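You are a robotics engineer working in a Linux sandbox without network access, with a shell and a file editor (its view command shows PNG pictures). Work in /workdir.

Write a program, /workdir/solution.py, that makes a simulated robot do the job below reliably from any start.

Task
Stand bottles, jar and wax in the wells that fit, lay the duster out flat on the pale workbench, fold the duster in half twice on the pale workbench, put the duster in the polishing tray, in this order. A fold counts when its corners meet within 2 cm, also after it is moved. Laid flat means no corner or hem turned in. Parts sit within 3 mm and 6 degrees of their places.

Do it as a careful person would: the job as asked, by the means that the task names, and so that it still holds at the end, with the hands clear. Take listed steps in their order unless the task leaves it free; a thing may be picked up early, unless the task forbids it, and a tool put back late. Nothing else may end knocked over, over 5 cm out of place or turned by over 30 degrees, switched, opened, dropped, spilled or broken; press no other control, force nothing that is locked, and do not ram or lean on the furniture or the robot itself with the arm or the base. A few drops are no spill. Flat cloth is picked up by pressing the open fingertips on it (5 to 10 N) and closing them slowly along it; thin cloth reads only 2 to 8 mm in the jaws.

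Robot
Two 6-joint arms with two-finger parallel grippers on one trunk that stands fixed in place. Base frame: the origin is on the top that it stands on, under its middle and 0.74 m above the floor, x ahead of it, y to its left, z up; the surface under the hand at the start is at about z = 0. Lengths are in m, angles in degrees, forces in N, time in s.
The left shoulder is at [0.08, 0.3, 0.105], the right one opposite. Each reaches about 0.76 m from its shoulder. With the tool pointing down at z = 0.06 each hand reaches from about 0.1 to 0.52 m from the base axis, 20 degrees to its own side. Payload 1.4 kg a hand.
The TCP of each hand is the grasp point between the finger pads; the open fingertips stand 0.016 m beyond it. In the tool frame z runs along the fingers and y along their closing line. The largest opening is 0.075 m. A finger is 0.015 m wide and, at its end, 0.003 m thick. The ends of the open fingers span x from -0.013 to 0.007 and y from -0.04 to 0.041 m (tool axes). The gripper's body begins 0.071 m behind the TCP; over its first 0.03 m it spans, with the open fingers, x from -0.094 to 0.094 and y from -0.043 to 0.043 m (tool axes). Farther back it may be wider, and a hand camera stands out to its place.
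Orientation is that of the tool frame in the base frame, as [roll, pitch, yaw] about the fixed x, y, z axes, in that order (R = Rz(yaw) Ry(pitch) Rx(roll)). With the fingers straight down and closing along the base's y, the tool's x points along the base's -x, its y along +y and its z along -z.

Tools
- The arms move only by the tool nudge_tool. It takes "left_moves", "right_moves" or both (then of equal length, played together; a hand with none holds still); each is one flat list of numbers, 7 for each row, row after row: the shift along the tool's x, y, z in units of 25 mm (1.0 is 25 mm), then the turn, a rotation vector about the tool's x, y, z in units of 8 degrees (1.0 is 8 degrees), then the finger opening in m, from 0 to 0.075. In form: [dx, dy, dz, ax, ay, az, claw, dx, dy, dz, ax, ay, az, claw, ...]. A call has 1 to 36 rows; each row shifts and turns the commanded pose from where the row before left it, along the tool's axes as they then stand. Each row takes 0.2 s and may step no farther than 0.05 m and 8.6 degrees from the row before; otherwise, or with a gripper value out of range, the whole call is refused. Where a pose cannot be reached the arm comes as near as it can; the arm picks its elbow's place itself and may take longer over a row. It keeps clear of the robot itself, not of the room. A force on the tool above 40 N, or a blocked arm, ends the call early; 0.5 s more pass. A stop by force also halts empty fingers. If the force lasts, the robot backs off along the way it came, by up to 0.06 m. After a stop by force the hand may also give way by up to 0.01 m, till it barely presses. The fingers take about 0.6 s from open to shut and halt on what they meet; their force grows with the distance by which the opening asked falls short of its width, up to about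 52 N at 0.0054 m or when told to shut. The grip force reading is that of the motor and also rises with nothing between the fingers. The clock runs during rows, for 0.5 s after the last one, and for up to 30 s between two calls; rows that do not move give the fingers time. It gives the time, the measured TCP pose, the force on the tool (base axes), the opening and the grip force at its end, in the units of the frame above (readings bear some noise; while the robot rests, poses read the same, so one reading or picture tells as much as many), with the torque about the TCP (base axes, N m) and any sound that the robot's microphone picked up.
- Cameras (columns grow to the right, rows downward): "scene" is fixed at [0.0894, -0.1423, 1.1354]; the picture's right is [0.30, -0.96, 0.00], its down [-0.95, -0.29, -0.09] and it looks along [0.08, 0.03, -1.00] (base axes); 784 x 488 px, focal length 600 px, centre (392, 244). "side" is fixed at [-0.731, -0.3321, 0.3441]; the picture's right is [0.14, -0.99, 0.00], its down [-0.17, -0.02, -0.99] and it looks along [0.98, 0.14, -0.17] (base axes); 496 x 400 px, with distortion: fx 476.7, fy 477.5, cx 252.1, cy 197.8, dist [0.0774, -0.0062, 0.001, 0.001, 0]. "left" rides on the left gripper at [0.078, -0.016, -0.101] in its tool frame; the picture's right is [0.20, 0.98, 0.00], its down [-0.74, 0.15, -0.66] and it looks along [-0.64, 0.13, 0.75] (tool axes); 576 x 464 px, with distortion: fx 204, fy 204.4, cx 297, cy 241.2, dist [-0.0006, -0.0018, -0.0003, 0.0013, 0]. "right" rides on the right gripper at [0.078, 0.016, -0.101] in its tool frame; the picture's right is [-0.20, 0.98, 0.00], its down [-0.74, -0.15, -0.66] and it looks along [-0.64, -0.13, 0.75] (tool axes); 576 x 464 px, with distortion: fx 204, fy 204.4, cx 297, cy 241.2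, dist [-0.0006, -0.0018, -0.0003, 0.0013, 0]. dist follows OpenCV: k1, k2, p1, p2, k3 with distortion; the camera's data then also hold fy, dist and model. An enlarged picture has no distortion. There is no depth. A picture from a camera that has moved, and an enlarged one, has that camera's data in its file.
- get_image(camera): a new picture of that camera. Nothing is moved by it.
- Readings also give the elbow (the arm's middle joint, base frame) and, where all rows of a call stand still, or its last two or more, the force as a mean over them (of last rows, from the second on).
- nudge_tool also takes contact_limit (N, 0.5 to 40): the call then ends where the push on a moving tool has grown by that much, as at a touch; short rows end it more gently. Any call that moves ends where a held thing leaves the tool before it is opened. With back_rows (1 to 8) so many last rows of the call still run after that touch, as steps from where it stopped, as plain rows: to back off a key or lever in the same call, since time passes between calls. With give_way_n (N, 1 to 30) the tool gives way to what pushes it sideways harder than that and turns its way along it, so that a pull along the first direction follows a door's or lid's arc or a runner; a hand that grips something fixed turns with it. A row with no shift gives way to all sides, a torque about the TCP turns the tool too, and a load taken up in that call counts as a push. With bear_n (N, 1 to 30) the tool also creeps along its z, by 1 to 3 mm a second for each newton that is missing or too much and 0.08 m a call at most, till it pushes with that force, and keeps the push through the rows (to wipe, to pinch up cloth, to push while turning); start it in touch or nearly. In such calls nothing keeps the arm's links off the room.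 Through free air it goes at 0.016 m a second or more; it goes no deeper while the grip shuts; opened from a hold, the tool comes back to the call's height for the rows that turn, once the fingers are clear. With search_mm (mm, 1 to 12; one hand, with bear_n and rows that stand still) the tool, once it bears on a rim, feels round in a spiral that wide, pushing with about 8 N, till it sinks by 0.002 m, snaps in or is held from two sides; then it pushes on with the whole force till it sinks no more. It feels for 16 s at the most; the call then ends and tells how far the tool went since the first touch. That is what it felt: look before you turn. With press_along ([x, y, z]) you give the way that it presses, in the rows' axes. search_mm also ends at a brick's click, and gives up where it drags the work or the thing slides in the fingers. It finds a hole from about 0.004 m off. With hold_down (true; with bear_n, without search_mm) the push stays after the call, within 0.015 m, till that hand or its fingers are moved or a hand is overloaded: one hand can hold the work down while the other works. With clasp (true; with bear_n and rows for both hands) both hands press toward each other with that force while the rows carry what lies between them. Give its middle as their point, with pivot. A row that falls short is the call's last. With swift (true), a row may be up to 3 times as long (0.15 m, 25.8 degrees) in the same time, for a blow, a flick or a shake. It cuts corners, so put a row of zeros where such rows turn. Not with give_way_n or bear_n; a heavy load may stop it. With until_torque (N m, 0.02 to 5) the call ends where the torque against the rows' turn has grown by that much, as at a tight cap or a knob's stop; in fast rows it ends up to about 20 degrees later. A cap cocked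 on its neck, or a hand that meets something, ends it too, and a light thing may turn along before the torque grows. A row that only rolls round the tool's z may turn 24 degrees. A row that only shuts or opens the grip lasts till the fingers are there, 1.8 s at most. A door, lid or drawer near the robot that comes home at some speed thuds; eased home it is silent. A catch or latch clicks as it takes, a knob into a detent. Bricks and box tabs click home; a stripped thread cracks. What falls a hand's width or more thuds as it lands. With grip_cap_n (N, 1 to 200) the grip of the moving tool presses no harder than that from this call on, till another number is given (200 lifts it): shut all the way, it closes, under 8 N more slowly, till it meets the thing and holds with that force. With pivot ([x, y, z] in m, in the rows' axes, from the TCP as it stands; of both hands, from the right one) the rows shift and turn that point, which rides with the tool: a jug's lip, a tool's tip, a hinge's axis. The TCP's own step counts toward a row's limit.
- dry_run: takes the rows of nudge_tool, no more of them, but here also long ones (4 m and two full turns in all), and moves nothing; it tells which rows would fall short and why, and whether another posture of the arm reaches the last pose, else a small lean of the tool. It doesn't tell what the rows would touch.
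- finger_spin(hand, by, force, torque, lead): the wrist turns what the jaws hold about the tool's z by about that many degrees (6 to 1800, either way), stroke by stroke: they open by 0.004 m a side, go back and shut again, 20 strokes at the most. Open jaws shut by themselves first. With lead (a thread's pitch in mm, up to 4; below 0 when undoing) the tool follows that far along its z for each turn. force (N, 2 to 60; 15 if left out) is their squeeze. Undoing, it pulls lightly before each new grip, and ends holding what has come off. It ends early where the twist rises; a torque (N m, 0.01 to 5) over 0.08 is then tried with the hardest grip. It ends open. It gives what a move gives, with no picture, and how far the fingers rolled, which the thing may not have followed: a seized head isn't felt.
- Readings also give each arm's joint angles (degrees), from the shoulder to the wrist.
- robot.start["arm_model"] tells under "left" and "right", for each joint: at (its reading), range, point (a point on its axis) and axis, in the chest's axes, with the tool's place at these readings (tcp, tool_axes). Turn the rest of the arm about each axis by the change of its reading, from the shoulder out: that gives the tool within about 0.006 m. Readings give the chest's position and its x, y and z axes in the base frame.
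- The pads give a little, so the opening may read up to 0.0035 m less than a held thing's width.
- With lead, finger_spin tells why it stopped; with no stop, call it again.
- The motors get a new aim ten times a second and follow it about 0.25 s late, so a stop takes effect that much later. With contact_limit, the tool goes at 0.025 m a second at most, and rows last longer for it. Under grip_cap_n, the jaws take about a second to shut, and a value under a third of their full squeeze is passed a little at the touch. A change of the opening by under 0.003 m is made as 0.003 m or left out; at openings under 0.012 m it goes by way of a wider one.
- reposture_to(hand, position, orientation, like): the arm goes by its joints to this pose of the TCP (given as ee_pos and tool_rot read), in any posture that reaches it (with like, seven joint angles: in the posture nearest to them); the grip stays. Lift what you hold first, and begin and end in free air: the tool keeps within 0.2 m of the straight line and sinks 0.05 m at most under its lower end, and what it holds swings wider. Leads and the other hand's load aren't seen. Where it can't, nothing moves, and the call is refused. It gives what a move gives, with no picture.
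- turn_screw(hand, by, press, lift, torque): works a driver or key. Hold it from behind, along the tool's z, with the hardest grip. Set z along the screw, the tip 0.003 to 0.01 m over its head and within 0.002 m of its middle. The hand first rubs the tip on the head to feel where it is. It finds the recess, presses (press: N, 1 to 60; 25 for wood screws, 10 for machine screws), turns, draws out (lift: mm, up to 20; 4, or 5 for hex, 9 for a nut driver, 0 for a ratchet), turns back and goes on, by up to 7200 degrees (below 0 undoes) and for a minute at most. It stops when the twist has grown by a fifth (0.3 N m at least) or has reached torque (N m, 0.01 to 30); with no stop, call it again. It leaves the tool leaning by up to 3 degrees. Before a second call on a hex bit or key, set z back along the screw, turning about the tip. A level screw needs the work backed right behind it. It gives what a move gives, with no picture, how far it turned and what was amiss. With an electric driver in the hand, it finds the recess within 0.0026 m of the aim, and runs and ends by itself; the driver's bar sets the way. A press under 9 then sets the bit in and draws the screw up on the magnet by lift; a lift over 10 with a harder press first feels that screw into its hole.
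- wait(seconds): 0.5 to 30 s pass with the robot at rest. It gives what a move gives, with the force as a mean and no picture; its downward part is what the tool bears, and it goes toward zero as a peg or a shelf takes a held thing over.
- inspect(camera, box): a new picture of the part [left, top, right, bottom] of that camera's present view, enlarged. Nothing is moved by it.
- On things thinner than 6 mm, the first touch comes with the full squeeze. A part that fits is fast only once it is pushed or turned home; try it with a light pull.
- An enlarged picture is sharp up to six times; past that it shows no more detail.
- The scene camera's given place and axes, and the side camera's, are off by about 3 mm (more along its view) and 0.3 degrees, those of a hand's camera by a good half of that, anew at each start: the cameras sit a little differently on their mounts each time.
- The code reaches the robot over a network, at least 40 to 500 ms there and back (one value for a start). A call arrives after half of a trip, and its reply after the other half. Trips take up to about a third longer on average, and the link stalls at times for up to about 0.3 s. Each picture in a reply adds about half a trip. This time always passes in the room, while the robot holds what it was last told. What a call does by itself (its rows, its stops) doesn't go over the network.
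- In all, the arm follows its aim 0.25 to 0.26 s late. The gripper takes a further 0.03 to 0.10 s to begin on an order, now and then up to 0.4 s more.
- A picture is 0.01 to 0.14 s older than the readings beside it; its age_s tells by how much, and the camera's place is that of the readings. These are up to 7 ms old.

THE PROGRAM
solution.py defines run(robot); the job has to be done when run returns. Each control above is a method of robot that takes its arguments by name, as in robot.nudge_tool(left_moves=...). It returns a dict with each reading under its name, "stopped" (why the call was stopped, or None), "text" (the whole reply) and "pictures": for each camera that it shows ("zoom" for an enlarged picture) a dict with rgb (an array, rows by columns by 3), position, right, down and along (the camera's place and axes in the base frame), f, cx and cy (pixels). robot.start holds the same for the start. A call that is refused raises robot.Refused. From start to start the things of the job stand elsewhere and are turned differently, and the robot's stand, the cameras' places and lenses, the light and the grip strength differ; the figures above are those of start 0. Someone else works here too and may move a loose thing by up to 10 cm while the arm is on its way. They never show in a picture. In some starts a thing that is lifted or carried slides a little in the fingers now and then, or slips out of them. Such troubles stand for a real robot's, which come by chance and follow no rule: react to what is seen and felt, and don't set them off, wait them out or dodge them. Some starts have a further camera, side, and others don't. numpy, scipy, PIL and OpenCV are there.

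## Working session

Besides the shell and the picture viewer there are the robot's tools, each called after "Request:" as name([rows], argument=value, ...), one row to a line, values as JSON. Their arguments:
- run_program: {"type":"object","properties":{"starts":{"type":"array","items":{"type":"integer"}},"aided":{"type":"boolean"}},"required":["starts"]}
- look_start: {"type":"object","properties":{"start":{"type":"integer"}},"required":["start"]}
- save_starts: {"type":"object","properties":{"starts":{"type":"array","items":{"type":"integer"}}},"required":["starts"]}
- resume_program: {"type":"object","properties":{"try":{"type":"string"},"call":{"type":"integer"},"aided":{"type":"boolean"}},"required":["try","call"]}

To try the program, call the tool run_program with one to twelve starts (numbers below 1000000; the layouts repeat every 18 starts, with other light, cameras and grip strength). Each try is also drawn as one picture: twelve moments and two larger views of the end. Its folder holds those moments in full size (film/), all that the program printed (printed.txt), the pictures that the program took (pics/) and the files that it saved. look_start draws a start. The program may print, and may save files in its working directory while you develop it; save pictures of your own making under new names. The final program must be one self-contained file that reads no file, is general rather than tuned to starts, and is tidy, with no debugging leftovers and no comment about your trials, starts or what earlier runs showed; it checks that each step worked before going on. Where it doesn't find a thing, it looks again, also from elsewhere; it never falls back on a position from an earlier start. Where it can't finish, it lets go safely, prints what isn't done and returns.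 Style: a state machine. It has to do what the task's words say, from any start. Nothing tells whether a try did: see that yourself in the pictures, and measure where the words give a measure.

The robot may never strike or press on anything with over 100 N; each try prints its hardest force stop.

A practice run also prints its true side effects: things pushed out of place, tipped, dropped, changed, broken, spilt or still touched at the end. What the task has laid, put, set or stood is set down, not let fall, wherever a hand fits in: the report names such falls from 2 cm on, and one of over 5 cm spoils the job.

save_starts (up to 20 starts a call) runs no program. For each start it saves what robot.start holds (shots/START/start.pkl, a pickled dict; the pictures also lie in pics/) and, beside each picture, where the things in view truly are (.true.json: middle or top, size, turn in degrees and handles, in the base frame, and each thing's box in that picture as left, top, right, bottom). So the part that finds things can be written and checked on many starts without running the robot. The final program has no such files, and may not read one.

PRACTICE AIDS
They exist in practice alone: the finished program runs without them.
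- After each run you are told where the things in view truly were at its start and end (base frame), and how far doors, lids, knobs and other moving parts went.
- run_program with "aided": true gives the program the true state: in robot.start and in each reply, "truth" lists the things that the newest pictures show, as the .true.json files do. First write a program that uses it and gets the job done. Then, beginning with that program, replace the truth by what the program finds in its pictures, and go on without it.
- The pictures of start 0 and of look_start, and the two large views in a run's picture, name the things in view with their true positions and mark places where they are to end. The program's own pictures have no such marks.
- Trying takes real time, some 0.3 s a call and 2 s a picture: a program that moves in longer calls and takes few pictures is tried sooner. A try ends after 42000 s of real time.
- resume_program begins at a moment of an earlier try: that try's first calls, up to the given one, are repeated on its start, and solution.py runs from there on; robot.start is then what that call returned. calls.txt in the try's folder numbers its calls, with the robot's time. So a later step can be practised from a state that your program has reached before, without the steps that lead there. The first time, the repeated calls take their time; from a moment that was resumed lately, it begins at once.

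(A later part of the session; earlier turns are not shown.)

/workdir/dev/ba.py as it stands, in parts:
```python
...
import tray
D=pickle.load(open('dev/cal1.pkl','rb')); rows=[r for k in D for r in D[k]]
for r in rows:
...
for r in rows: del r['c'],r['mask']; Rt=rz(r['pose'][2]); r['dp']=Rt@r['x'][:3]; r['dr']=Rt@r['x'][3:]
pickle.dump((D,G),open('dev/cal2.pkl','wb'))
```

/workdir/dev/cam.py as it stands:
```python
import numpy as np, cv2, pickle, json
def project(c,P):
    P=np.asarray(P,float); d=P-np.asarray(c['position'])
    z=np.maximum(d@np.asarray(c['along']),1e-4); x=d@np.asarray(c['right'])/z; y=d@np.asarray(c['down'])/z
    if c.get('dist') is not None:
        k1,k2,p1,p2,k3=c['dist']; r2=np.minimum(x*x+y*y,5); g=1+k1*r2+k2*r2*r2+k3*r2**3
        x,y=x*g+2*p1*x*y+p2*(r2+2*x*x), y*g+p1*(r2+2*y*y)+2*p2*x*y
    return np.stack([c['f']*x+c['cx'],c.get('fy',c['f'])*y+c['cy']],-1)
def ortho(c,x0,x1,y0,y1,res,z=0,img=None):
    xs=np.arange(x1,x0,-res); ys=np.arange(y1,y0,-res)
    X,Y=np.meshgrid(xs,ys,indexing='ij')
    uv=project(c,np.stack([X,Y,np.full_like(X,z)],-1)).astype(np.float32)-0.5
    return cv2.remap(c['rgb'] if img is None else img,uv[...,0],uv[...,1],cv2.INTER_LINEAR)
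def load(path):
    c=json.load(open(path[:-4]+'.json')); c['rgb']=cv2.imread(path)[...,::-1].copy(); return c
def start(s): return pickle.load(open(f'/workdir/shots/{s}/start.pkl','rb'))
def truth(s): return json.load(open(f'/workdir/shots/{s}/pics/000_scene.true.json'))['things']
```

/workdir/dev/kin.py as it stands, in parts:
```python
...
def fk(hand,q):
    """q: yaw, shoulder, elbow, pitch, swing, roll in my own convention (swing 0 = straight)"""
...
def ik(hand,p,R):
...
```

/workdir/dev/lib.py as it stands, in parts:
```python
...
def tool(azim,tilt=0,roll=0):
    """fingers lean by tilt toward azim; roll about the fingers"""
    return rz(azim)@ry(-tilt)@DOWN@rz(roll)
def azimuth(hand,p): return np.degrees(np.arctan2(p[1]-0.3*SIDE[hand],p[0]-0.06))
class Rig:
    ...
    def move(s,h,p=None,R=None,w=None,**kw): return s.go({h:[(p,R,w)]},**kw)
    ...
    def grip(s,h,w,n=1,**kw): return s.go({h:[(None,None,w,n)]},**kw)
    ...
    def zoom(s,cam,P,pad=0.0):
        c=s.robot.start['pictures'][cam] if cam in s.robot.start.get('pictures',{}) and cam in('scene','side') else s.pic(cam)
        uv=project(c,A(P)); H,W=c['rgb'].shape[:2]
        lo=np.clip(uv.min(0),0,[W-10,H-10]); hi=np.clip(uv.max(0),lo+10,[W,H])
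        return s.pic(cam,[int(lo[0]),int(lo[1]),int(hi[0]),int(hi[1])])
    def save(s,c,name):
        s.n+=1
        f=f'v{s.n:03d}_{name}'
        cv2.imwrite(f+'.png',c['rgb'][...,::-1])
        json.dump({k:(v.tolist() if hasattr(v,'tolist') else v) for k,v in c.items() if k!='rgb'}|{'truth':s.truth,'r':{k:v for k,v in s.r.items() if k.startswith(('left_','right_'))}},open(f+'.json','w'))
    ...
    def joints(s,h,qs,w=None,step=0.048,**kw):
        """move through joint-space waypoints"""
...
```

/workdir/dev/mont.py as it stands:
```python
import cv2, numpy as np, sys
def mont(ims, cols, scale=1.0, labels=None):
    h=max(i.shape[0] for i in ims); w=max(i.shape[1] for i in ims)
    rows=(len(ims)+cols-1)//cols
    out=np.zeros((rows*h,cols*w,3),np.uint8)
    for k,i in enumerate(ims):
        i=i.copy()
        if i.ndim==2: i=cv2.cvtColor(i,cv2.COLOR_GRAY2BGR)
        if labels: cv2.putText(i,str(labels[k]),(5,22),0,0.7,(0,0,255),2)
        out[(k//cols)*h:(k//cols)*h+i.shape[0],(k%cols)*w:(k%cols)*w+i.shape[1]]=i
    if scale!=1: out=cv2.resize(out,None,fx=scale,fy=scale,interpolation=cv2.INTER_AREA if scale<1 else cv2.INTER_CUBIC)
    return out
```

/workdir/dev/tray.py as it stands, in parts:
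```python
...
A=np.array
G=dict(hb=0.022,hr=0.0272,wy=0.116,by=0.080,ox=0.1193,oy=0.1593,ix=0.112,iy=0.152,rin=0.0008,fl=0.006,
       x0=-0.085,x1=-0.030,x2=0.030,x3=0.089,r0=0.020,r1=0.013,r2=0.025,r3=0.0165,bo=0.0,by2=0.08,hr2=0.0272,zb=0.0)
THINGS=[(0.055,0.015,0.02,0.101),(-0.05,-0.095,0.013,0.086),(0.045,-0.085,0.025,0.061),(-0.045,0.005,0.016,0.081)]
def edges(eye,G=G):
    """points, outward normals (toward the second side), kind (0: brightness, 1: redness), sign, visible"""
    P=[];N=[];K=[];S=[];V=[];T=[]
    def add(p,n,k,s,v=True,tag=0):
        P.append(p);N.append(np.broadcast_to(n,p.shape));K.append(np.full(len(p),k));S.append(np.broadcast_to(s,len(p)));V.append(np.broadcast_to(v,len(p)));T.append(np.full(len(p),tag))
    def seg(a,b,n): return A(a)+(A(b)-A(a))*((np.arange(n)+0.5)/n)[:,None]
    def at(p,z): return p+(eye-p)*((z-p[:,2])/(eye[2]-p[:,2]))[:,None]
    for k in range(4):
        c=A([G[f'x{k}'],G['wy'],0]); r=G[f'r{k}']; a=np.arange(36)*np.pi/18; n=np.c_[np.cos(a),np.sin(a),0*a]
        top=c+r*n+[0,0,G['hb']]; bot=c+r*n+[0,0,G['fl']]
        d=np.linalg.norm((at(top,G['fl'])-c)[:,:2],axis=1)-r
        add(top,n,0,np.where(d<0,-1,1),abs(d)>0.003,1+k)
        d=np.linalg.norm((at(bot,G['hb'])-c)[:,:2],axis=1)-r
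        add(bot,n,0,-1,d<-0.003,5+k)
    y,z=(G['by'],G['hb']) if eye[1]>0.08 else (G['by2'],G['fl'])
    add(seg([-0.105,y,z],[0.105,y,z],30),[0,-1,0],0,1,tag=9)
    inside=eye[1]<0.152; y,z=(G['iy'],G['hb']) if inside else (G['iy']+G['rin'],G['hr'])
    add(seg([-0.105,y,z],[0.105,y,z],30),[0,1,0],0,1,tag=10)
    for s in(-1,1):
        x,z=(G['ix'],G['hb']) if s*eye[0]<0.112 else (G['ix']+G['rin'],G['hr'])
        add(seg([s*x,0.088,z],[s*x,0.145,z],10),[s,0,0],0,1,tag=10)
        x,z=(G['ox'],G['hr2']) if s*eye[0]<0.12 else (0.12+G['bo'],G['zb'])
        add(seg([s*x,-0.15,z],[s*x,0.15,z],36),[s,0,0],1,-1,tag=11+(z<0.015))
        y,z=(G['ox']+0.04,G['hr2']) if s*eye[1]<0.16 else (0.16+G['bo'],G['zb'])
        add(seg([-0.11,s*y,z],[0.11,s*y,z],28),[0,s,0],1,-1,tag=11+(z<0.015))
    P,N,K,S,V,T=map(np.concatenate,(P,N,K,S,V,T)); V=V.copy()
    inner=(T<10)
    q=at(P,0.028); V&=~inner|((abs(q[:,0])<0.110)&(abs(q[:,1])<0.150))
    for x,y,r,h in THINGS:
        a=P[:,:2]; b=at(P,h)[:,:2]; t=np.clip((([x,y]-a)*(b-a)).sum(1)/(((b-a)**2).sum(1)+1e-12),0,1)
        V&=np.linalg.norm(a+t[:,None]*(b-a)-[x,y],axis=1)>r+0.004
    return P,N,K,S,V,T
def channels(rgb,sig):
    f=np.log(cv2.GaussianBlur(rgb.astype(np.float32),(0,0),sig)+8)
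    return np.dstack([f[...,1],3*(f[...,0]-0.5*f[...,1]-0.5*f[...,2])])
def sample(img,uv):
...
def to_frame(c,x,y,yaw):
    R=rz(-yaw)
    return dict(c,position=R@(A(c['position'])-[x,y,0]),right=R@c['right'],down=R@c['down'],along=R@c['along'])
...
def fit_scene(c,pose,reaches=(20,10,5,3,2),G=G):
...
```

```bash
cd /workdir; python3 - <<'E'
s=open('dev/tray.py').read()
a=s.index("    inside=eye[1]<0.152"); b=s.index("    P,N,K,S,V,T=map(")
s=s[:a]+'''    def graze(u,z,e,side):
        d=unit2(A([e-u,eye[2]-z])); return u+side*G['rho']*d[1], z-side*G['rho']*d[0]
    for ax,s,lo,hi,n in((1,1,-0.105,0.105,30),(0,1,0.088,0.145,10),(0,-1,0.088,0.145,10)):
        w=(G['ix'],G['iy'])[ax]; u,z=(w,G['hb']) if s*eye[ax]<(0.112,0.152)[ax] else graze(w+G['rho']+G['rin'],G['hr']-G['rho'],s*eye[ax],-1)
        o=[1,0,2] if ax else [0,1,2]
        add(seg([s*u,lo,z],[s*u,hi,z],n)[:,o],A([s,0,0])[o],0,1,tag=10)
    for ax in(0,1):
      for s in(-1,1):
        w=G['ox']+0.04*ax; far=s*eye[ax]<0.12+0.04*ax; half=0.15-0.04*ax; o=[1,0,2] if ax else [0,1,2]
        u,z=graze(w-G['rho'],G['hr2']-G['rho'] if far else G['rho']+G['zb'],s*eye[ax],1)
        add(seg([s*u,-half,z],[s*u,half,z],32)[:,o],A([s,0,0])[o],1,-1,tag=12-far)
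'''+s[b:]
s=s.replace("def edges(","def unit2(v): return v/np.linalg.norm(v)\ndef edges(")
s=s.replace("bo=0.0,by2=0.08,hr2=0.0272,zb=0.0)","rho=0.0035,by2=0.08,hr2=0.028,zb=0.0)\nG.update(hb=0.02,hr=0.028,ox=0.12,rin=0)")
s=s.replace("""    f=np.log(cv2.GaussianBlur(rgb.astype(np.float32),(0,0),sig)+8)
    return np.dstack([f[...,1],3*(f[...,0]-0.5*f[...,1]-0.5*f[...,2])])""","""    b=cv2.GaussianBlur(rgb.astype(np.float32),(0,0),sig)+8; f=np.log(b)
    return np.dstack([b[...,1]/100,3*(f[...,0]-0.5*f[...,1]-0.5*f[...,2])])""")
open('dev/tray.py','w').write(s)
s=open('dev/ba.py').read()
s=s.replace("'bo',","'rho',")
open('dev/ba.py','w').write(s)
E
python3 dev/ba.py
cat > dev/arm1.py <<'E'
import sys,pickle; sys.path.insert(0,'/workdir/dev')
from tray import *
np.set_printoptions(linewidth=200,suppress=True,precision=2)
D,G=pickle.load(open('dev/cal2.pkl','rb'))
def pred(h,r,x):
    q=ik(h,r['p'],r['R']); p0,R0,_=fk(h,q); p,R,_=fk(h,q+x[:6])
    R=R@Rot.from_rotvec(x[9:12],degrees=True).as_matrix()
    return np.r_[(p-p0)*1000+x[6:9]+R0@x[12:15],Rot.from_matrix(R@R0.T).as_rotvec(degrees=True)]
for (s,h),rows in D.items():
    rows=[r for r in rows if r['q']>0.48]
    for name,sig in(('joint',[5]*6+[5,5,0.01]+[.01]*3+[1.5]*3),('all',[5]*6+[5,5,5]+[5]*3+[10]*3)):
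        f=lambda x: np.concatenate([(pred(h,r,x)-np.r_[r['dp'],r['dr']])/[1,1,1,.25,.25,.25] for r in rows]+[x/sig])
        x=least_squares(f,np.zeros(15),loss='soft_l1').x
        e=A([pred(h,r,x)-np.r_[r['dp'],r['dr']] for r in rows])
        print(s,h,name,x,'rms',1.48*np.median(abs(e),0))
    print('     raw mean',A([np.r_[r['dp'],r['R'].T@r['dr']] for r in rows]).mean(0),A([np.r_[r['dp'],r['R'].T@r['dr']] for r in rows]).std(0))
E
python3 dev/arm1.py
```

```text
{'hb': 0.0202, 'hr': 0.0252, 'wy': 0.1153, 'by': 0.0797, 'by2': 0.0796, 'ox': 0.1186, 'hr2': 0.0231, 'rin': 0.0003, 'x0': -0.0839, 'x1': -0.0296, 'x2': 0.0297, 'x3': 0.088, 'r0': 0.0197, 'r1': 0.0128, 'r2': 0.0247, 'r3': 0.0163, 'rho': -0.0016, 'zb': 0.0058, 'fl': 0.006, 'iy': 0.1512}
{1: (3326, -0.01, 0.13), 3: (3636, -0.01, 0.11), 9: (3864, -0.0, 0.08), 10: (5186, 0.01, 0.1), 11: (6424, -0.03, 0.24), 12: (2738, 0.04, 0.21), 4: (2838, -0.0, 0.14), 5: (1221, -0.01, 0.1), 7: (1612, 0.03, 0.11), 8: (1157, 0.01, 0.1), 2: (3101, -0.02, 0.14), 6: (990, -0.03, 0.09)}
1 left joint [ 0.33  0.75 -0.41 -1.59  1.39 -0.94 -2.4   5.96  0.    0.   -0.    0.    1.05 -1.25  0.38] rms [2.46 1.41 1.07 0.22 0.56 0.31]
1 left all [ 0.29  0.79 -0.36 -1.56  1.29 -0.9  -2.24  5.93  0.93  0.08 -0.17 -0.06  1.09 -1.39  0.78] rms [2.22 1.48 0.95 0.19 0.46 0.32]
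     raw mean [ 1.08 -1.73 -1.38  1.04 -1.2  -1.08] [3.28 1.12 3.06 0.78 0.65 0.44]
1 right joint [ 0.03 -0.32  0.73 -0.32  1.98  1.89  3.76  7.03 -0.    0.   -0.    0.   -0.29  0.04  0.49] rms [0.83 1.15 1.69 0.47 0.46 0.15]
1 right all [ 0.02 -0.24  0.21  0.16  1.87  0.51  4.03  6.95 -2.09  0.13 -0.13  1.37 -0.47  0.96  0.47] rms [0.64 1.01 1.69 0.5  0.44 0.18]
     raw mean [ 5.6   2.76 -3.    1.49 -0.31  1.84] [1.68 1.2  1.73 0.71 1.28 0.23]
14 left joint [-0.12 -0.44  1.28 -2.43 -0.55  4.65 -4.31  1.15  0.   -0.    0.    0.   -3.41 -0.66 -1.46] rms [0.99 1.26 2.69 0.36 0.39 0.17]
14 left all [-0.11 -0.51  1.51 -2.62 -0.5   3.87 -3.98  0.98 -0.07 -0.08  0.02  0.79 -3.39 -0.05 -2.36] rms [0.93 1.26 2.61 0.39 0.38 0.18]
     raw mean [ 2.64 -0.87 -0.52 -0.37 -1.18  4.73] [2.5  3.38 3.01 1.13 0.74 0.37]
14 right joint [ 0.12 -0.16  0.89 -1.75  1.03 -2.   -3.66 10.39 -0.   -0.    0.   -0.   -1.58  2.03  1.43] rms [1.36 0.95 1.43 0.41 0.18 0.26]
14 right all [ 0.01 -0.16 -0.03 -0.9   1.03 -1.15 -3.56 11.11 -4.9  -0.08  0.1  -0.97 -2.1   1.32  0.64] rms [1.26 1.23 1.73 0.29 0.17 0.33]
     raw mean [ 0.92 12.66 -3.12  0.78 -0.33 -2.12] [2.06 2.21 1.69 0.95 0.83 0.21]
22 left joint [  0.4    0.65   0.06  -4.14  -0.07  -2.26 -18.44  -4.93   0.    -0.    -0.01   0.     1.2   -0.23  -2.3 ] rms [1.15 1.1  2.4  0.45 0.2  0.22]
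22 left all [  0.4    0.7    0.52  -4.43   0.01  -4.38 -17.77  -5.26   1.25  -0.14  -0.43   2.13   1.29   1.39  -3.56] rms [1.25 0.9  1.99 0.41 0.17 0.2 ]
     raw mean [ -5.97 -13.85   2.42   0.09  -2.32  -2.48] [3.17 2.33 3.33 2.32 1.26 0.56]
22 right joint [ 0.12 -0.04  1.04 -2.31 -0.52  1.4  -5.71 -5.44 -0.    0.    0.    0.   -1.7  -0.16 -0.88] rms [0.88 1.32 2.   0.34 0.24 0.28]
22 right all [ 0.07  0.08 -0.21 -1.18 -0.64  0.91 -5.18 -4.84 -6.72  0.12  0.04  0.45 -1.83 -0.13 -2.74] rms [0.72 1.07 1.71 0.32 0.18 0.26]
     raw mean [-2.52  0.26 -1.84 -0.15 -1.    1.27] [2.73 1.82 2.06 1.1  0.45 0.39]
12 left joint [-0.06 -0.32  1.76 -0.97 -2.12  0.42 -0.38 -3.72 -0.   -0.   -0.   -0.   -1.7   0.93 -1.85] rms [0.92 0.99 0.95 0.38 0.29 0.12]
12 left all [-0.03 -0.27  1.55 -0.72 -2.08  1.04  0.18 -4.2  -2.33 -0.1  -0.1  -0.6  -1.76  0.53 -3.61] rms [0.8  0.99 0.96 0.33 0.27 0.19]
     raw mean [ 2.43  1.25 -3.86 -1.13  1.09  0.51] [1.84 1.87 1.67 0.94 1.24 0.18]
12 right joint [-0.08  0.05  0.88  2.35  1.52 -0.14  9.58  4.1  -0.    0.   -0.   -0.    2.12  2.74  1.54] rms [1.34 0.76 1.5  0.3  0.28 0.21]
12 right all [-0.04  0.1  -0.33  3.67  1.35 -2.32 11.05  5.34 -7.29  0.25 -0.17  2.22  1.68  3.88 -0.81] rms [1.02 0.71 1.17 0.42 0.23 0.24]
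     raw mean [ 2.7  -7.6  -7.25  1.12  3.03 -0.04] [4.64 3.39 1.74 1.39 1.01 0.65]
```

```bash
cd /workdir; cat > dev/arm2.py <<'E'
import sys,pickle; sys.path.insert(0,'/workdir/dev')
from tray import *
np.set_printoptions(linewidth=200,suppress=True,precision=2)
D,G=pickle.load(open('dev/cal2.pkl','rb'))
def jac(h,q):
    p0,R0,pts=fk(h,q); J=[]
    for k in range(6):
        p,R,_=fk(h,q+1e-3*np.eye(6)[k]); J.append(np.r_[(p-p0)*1000,Rot.from_matrix(R@R0.T).as_rotvec(degrees=True)]/1e-3)
    return A(J).T
def torques(h,q):
    def U(q):
        p,R,(s,e,w,c)=fk(h,q); return 9.81*(1.2*(s[2]+e[2])/2+0.9*(e[2]+w[2])/2+0.45*w[2]+0.4*c[2]+0.7*(c+R@[0.01,0,0.08])[2])
    return A([-(U(q+1e-3*v)-U(q))/np.radians(1e-3) for v in np.eye(6)])
sets=[]
for (s,h),rows in D.items():
    qp=None
    for r in rows:
        r['qq']=ik(h,r['p'],r['R']); r['J']=jac(h,r['qq']); r['tau']=torques(h,r['qq']); r['dir']=np.zeros(6) if qp is None else np.sign(r['qq']-qp); qp=r['qq']
        r['y']=np.r_[r['dp'],r['dr']]
    sets.append([r for r in rows if r['q']>0.48])
def own(r,mode):
    c=[r['J'],np.eye(6)[:,:3],np.vstack([r['R'],np.zeros((3,3))]),np.vstack([np.zeros((3,3)),r['R']])]; sig=[4]*6+[10,10,5]+[1.5]*3+[.2]*3
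    if 'owntau' in mode: c.append((r['J']*r['tau'])[:,1:5]); sig+=[.1,.2,.5,.5]
    if 'tilt' in mode:
        c.append(np.vstack([np.stack([np.cross(np.eye(3)[k],r['p']-[0.3,0,0])*17.45 for k in(0,1)],1),np.eye(3)[:,:2]])); sig+=[.5,.5]
    return np.hstack(c),A(sig)
def shared(r,mode):
    c=[np.zeros((6,0))]
    if 'tau' in mode: c.append((r['J']*r['tau'])[:,1:5])
    if 'dir' in mode: c.append(r['J']*r['dir'])
    if 'sgn' in mode: c.append((r['J']*np.tanh(r['tau']/0.05))[:,1:])
    if 'scale' in mode: c.append(np.r_[(r['p']+r['R']@[0.078,0,-0.101]-[*r['pose'][:2],0])*10,0,0,0][:,None])
    if 'tool' in mode: c.append(np.vstack([r['R'],np.zeros((3,3))]))
    return np.hstack(c)
W=A([1,1,1,4,4,4.])
for mode in ([],['scale'],['scale','tau'],['scale','dir'],['scale','sgn'],['scale','tau','sgn','dir','tool'],['scale','tau','dir','tilt'],['scale','tau','dir','owntau']):
    no=len(own(sets[0][0],mode)[1]); ns=shared(sets[0][0],mode).shape[1]; M=[];y=[]
    for i,rows in enumerate(sets):
        for r in rows:
            m=np.zeros((6,8*no+ns)); m[:,i*no:(i+1)*no],sig=own(r,mode); m[:,8*no:]=shared(r,mode); M.append(m*W[:,None]); y.append(r['y']*W)
    M=np.vstack(M); y=np.concatenate(y); P=np.diag(np.r_[np.tile(1/sig**2,8),np.full(ns,1e-3)]); w=np.ones(len(y))
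    for _ in range(8):
        x=np.linalg.solve(M.T@(M*w[:,None])+P,M.T@(w*y)); e=M@x-y; w=1/(1+(e/1.5)**2)
    print(mode,x[8*no:],'rms',1.48*np.median(abs(e.reshape(-1,6)),0)/W)
    if 'tool' in mode or 'owntau' in mode: print(x[:8*no].reshape(8,-1))
E
python3 dev/arm2.py
cat > dev/t2.py <<'E'
import sys,glob,pickle; sys.path.insert(0,'/workdir/dev')
from cam import *; from tray import *
D,G2=pickle.load(open('dev/cal2.pkl','rb')); G.update(G2)
for f in glob.glob('runs/00[89]*/v002_tray.png'):
    c=load(f); t=[x for x in c['truth'] if x['name']=='polishing tray'][0]
    pose,q,m=fit_scene(c,[*t['centre'][:2],t['yaw']]); k=m['T']<11
    fn=lambda x: (((project(to_frame(c,*x[:3]),m['P']*x[3])-m['uv'])*m['n']).sum(1)*m['w'])[k]
    print(f,round(q,2),least_squares(fn,[*pose,1],loss='cauchy',f_scale=0.5,x_scale=[1e-3,1e-3,0.5,.01]).x.round(4))
E
python3 dev/t2.py
```

```text
[] [] rms [0.98 1.02 1.48 0.34 0.26 0.2 ]
['scale'] [-1.34] rms [0.87 0.95 1.29 0.34 0.26 0.19]
['scale', 'tau'] [ 0.06  0.54 -0.23  0.58 -1.28] rms [0.87 0.86 1.12 0.32 0.26 0.19]
['scale', 'dir'] [-0.06  0.02 -0.02 -0.02 -0.02 -0.02 -1.27] rms [0.87 0.89 1.26 0.34 0.27 0.19]
['scale', 'sgn'] [ 0.3  -0.08  0.02  0.04  0.04 -1.33] rms [0.91 0.95 1.27 0.35 0.26 0.2 ]
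['scale', 'tau', 'sgn', 'dir', 'tool'] [ 0.06  0.63 -0.41  0.12 -0.05 -0.05 -0.02  0.01 -0.   -0.03  0.08 -3.38 -0.01  0.05 -0.09 -1.26  0.34  0.32 -1.89] rms [0.83 0.85 1.04 0.31 0.25 0.18]
[[  0.21   0.24   0.28  -2.07   1.28  -1.03  -2.75   6.62   3.62   1.82  -0.53  -0.03   0.06   0.01   0.  ]
 [  0.04  -0.39   0.04   0.32   1.93   1.89   3.37   4.55  -1.96   0.49  -0.19   0.08   0.06   0.03   0.01]
 [ -0.03  -0.17   0.49  -2.06  -0.56   4.7   -6.91   2.88   0.86  -1.67  -0.85  -0.49  -0.06   0.08   0.02]
 [  0.19  -0.77  -0.31  -0.18   1.02  -1.87  -3.32   9.67  -5.88  -1.38   0.81   0.48  -0.04   0.2   -0.02]
 [  0.23   0.2   -0.25  -3.49  -0.05  -2.39 -19.14  -3.63   2.89   1.38   0.05   0.05  -0.12  -0.27  -0.01]
 [ -0.1   -0.15  -0.61  -0.73  -0.67   1.16  -8.18  -7.44  -2.97  -1.62  -0.63   0.96   0.01   0.1    0.01]
 [ -0.11  -0.41   0.63   0.24  -2.07   0.36  -0.4   -1.42  -2.24  -0.82   1.07  -0.77  -0.1    0.01  -0.01]
 [  0.1   -0.37  -0.33   3.83   1.45  -0.01  10.26   4.59  -5.51   1.81   0.26  -0.29   0.13   0.    -0.  ]]
['scale', 'tau', 'dir', 'tilt'] [ 0.04  0.36 -0.16  0.89 -0.05 -0.05 -0.02  0.   -0.02 -0.03 -1.03] rms [0.75 0.73 0.78 0.24 0.21 0.16]
['scale', 'tau', 'dir', 'owntau'] [ 0.07  0.54 -0.22  0.56 -0.05 -0.06 -0.03  0.01 -0.01 -0.02 -1.2 ] rms [0.83 0.87 0.93 0.3  0.24 0.2 ]
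[[  0.19   0.02  -2.94  -2.18   1.27  -1.05  -2.73   6.72   4.65   2.05  -0.23  -0.64   0.06   0.02   0.     0.01   0.08  -0.02   0.11]
 [  0.04  -0.54  -2.97   0.35   1.97   1.91   3.38   4.74  -0.95   0.72   0.15  -0.63   0.03   0.04   0.     0.03   0.03  -0.25   0.04]
 [ -0.16  -0.86  -2.14  -2.34  -0.65   4.57  -6.03   2.84   2.95  -1.62  -0.73  -1.07   0.01   0.13   0.02   0.09   0.04   0.12  -0.02]
 [  0.14   0.05  -4.23  -0.05   1.07  -1.94  -4.58   8.79  -6.01  -0.87   1.32   0.05  -0.05   0.11  -0.02  -0.08   0.07   0.18  -0.29]
 [  0.18  -0.15  -3.33  -3.62  -0.07  -2.43 -18.66  -3.68   4.46   1.51   0.44  -0.5   -0.12  -0.29  -0.01   0.03   0.09  -0.09  -0.05]
 [ -0.08   0.14  -2.91  -0.69  -0.66   1.18  -8.41  -7.57  -2.71  -1.2   -0.32  -0.17   0.04   0.07   0.01  -0.04  -0.14  -0.11   0.03]
 [ -0.05  -0.15  -2.24   0.38  -2.08   0.45  -0.92  -1.33  -2.14  -0.67   1.27  -1.64  -0.09  -0.02  -0.02  -0.04  -0.06  -0.12  -0.11]
 [  0.08  -0.44  -2.41   3.53   1.42  -0.01  10.23   4.41  -3.82   2.11   0.69  -0.7    0.16   0.03  -0.01  -0.    -0.12   0.29   0.29]]
runs/009_start1/v002_tray.png 0.49 [ 2.478000e-01 -4.200000e-03 -1.637421e+02  1.010700e+00]
runs/008_start1/v002_tray.png 0.49 [ 2.478000e-01 -4.200000e-03 -1.637421e+02  1.010700e+00]
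runs/008_start22/v002_tray.png 0.47 [ 3.803000e-01  1.930000e-02 -1.716139e+02  1.010000e+00]
runs/009_start14/v002_tray.png 0.56 [3.278000e-01 6.720000e-02 1.166852e+02 1.007700e+00]
runs/009_start22/v002_tray.png 0.46 [ 3.804000e-01  1.940000e-02 -1.716157e+02  1.010500e+00]
runs/008_start14/v002_tray.png 0.56 [3.278000e-01 6.720000e-02 1.166852e+02 1.007700e+00]
runs/009_start12/v002_tray.png 0.5 [ 0.2416 -0.0124  0.2789  1.0144]
```

```bash
cd /workdir; python3 - <<'E'
s=open('dev/ba.py').read()
s=s.replace("D=pickle.load(open('dev/cal1.pkl','rb'));","D,G2=pickle.load(open('dev/cal2.pkl','rb')); G.update({k:v*1.0105 for k,v in G2.items()}); G.update(fl=0.006,x0=-0.085,x3=0.089,rho=0,wy=0.116,ox=0.12,hr2=0.025,zb=0.003);")
s=s.replace("'wy',","").replace("'x0',","").replace("'x3',","").replace("'rho',","'ix',").replace("open('dev/cal2.pkl','wb')","open('dev/cal3.pkl','wb')")
open('dev/ba.py','w').write(s)
E
python3 dev/ba.py; sed -i 's/cal2.pkl/cal3.pkl/' dev/arm2.py; python3 - <<'E'
s=open('dev/arm2.py').read()
s=s.replace("for mode in (","for mode in ([],['tau'],['tau','tilt'],['tau','tilt','geo'],['tau','geo'],['tau','tilt','scale','tool'],) or (").replace("if 'tool' in mode or 'owntau' in mode: print","if mode==['tau','tilt']: print")
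s=s.replace("    return np.hstack(c),A(sig)","""    if 'geo' in mode:
        p,R,(s_,e,w,cc)=fk(r['h'],r['qq']); n=rz(r['qq'][0])@[0,1,0]
        for v in (e-s_,w-e,cc-w,n,rz(r['qq'][0])@[1,0,0]): c.append(np.r_[v/np.linalg.norm(v),0,0,0][:,None]); sig.append(1.5)
    return np.hstack(c),A(sig)""").replace("r['qq']=ik","r['h']=h; r['qq']=ik")
open('dev/arm2.py','w').write(s)
E
python3 dev/arm2.py
```

```text
{'hb': 0.0203, 'hr': 0.0265, 'by': 0.0799, 'by2': 0.0799, 'ox': 0.1204, 'hr2': 0.0236, 'rin': -0.0008, 'x1': -0.0301, 'x2': 0.03, 'r0': 0.0199, 'r1': 0.013, 'r2': 0.025, 'r3': 0.0165, 'ix': 0.1148, 'zb': 0.0051, 'fl': 0.006, 'iy': 0.1532}
{1: (3331, -0.01, 0.14), 3: (3637, -0.01, 0.12), 9: (3840, -0.0, 0.09), 10: (4474, 0.06, 0.17), 11: (6299, -0.02, 0.24), 12: (2589, 0.02, 0.22), 4: (2842, -0.01, 0.15), 8: (1162, 0.01, 0.11), 5: (1218, -0.0, 0.1), 7: (1630, 0.01, 0.11), 2: (3077, -0.02, 0.14), 6: (1004, -0.02, 0.1)}
[] [] rms [0.8  0.77 1.23 0.37 0.25 0.18]
['tau'] [ 0.05  0.47 -0.24  0.41] rms [0.8  0.78 1.23 0.35 0.23 0.18]
['tau', 'tilt'] [ 0.03  0.3  -0.06  0.79] rms [0.75 0.66 0.85 0.28 0.2  0.18]
[[  0.27   0.15  -0.98  -2.46   1.75  -1.13  -0.9    8.66   3.68   2.2    0.03   0.09   0.2    0.09  -0.     0.13  -0.45]
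 [ -0.12   0.3   -1.98   0.51   1.58   1.82   4.45   4.71  -0.47   0.53   0.3   -0.71   0.2    0.01   0.    -0.14  -0.63]
 [ -0.02   0.27  -1.93  -1.47   0.65   4.31  -0.9    8.57  -0.94  -1.38  -0.3   -1.39   0.06   0.16   0.01   0.76  -0.95]
 [  0.04   0.19  -2.21  -0.02   0.19  -1.78   1.49   8.13  -1.78  -0.79   0.72  -0.12  -0.02   0.19  -0.01  -0.24  -0.92]
 [  0.39   0.28  -1.03  -4.4    0.71  -2.55 -17.25  -0.76   5.11   1.63   0.71  -0.47  -0.07  -0.14  -0.02   0.32  -0.63]
 [ -0.27  -0.17  -1.82  -1.13  -1.14   1.13  -7.5   -7.76  -1.87  -1.59  -0.18   0.09   0.17   0.21   0.01  -0.46  -0.07]
 [  0.23   0.06  -1.55   0.62  -1.52   0.54   0.82  -1.27  -1.5   -1.1    1.01  -0.92  -0.28   0.12  -0.01   0.24  -0.62]
 [  0.1    0.15  -1.9    3.69   1.26   0.1   12.08   4.28  -2.61   1.99   0.58  -0.65  -0.     0.17  -0.01   0.31  -0.69]]
['tau', 'tilt', 'geo'] [ 0.03  0.29 -0.08  0.86] rms [0.74 0.64 0.87 0.27 0.2  0.18]
['tau', 'geo'] [ 0.05  0.43 -0.2   0.49] rms [0.74 0.79 1.18 0.36 0.24 0.19]
['tau', 'tilt', 'scale', 'tool'] [ 0.03  0.29 -0.17  0.63 -0.14  0.34  0.38 -1.73] rms [0.79 0.66 0.86 0.27 0.2  0.18]
```

```bash
cd /workdir
cat > solution.py <<'E'
import sys; sys.path.insert(0,'/workdir/dev')
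from lib import *
def run(robot):
    g=Rig(robot); h='right'
    g.joints('left',[A([0,-35,75,60,0,0.])])
    for roll,w in((0,0.075),(0,0.0),(90,0.075),(-90,0.04)):
        p=A([0.55,-0.2,0.3]); R=tool(azimuth(h,p),90,roll)
        g.joints(h,[ik(h,p,R)],w=w); g.move(h); g.save(g.zoom('scene',[p+[a,b,0] for a in(-0.25,0.04) for b in(-0.12,0.12)]),'grip')
E
```

```text
(no output)
```

Request:
run_program(starts=[30])

```text
start 30: the program ran to its end; ended at 20 s after 13 calls; force stops 0; side effects: none; picture: runs/010_start30/film.png
truly, at the start (base frame, m): polishing tray middle [0.242, -0.015, 0.014], turned 0.0 degrees; shellac bottle middle [0.297, 0.0, 0.054], turned 0.0 degrees; oil bottle middle [0.192, -0.11, 0.046], turned 0.0 degrees; pumice jar middle [0.287, -0.1, 0.034], turned 0.0 degrees; wax stick middle [0.197, -0.01, 0.044], turned 0.0 degrees; duster middle [0.27, -0.635, 0.028], its own corners [[0.221, -0.529, 0.001], [0.327, -0.607, 0.001], [0.314, -0.7, 0.039], [0.323, -0.667, 0.064]], 19% lying open; pale workbench top [0.34, -0.345, 0.0], turned 90.0 degrees; polishing tray top [0.242, -0.051, 0.006], turned 0.0 degrees
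truly, at the end (base frame, m): polishing tray middle [0.242, -0.015, 0.014], turned 0.0 degrees; shellac bottle middle [0.297, 0.0, 0.054], turned 0.0 degrees; oil bottle middle [0.192, -0.11, 0.046], turned 0.0 degrees; pumice jar middle [0.287, -0.1, 0.034], turned 0.0 degrees; wax stick middle [0.197, -0.01, 0.044], turned 0.0 degrees; duster middle [0.27, -0.635, 0.028], its own corners [[0.221, -0.529, 0.001], [0.327, -0.607, 0.001], [0.314, -0.7, 0.039], [0.323, -0.667, 0.064]], 19% lying open; pale workbench top [0.34, -0.345, 0.0], turned 90.0 degrees; polishing tray top [0.242, -0.051, 0.006], turned 0.0 degrees
```

```bash
cd /workdir; cat > dev/t1.py <<'E'
import sys,glob; sys.path.insert(0,'/workdir/dev')
from mont import *; from cam import *; from kin import *
ims=[]
for k,f in enumerate(sorted(glob.glob('runs/010_start30/v*grip.png'))):
    c=load(f); p=np.array(c['r']['right_ee_pos']); R=rpy(c['r']['right_tool_rot']); ax=R[:,1] if k<2 else R[:,0]
    U,V=np.meshgrid(np.arange(-0.13,0.13,0.0007),np.arange(0.04,-0.26,-0.0007))
    uv=project(c,p+U[...,None]*ax+V[...,None]*R[:,2]).astype(np.float32)-.5
    o=cv2.remap(c['rgb'],uv[...,0],uv[...,1],cv2.INTER_CUBIC)[...,::-1].copy(); o=(255*(o/255.)**0.6).astype(np.uint8)
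    for u in np.arange(-0.1,0.11,0.05): o[::4,int((u+0.13)/0.0007)]=(0,255,0)
    for v in np.arange(0,-0.26,-0.05): o[int((0.04-v)/0.0007),::4]=(0,255,0)
    ims.append(o)
cv2.imwrite('view/m.png',mont(ims,4))
E
python3 dev/t1.py
```

```text
(no output)
```

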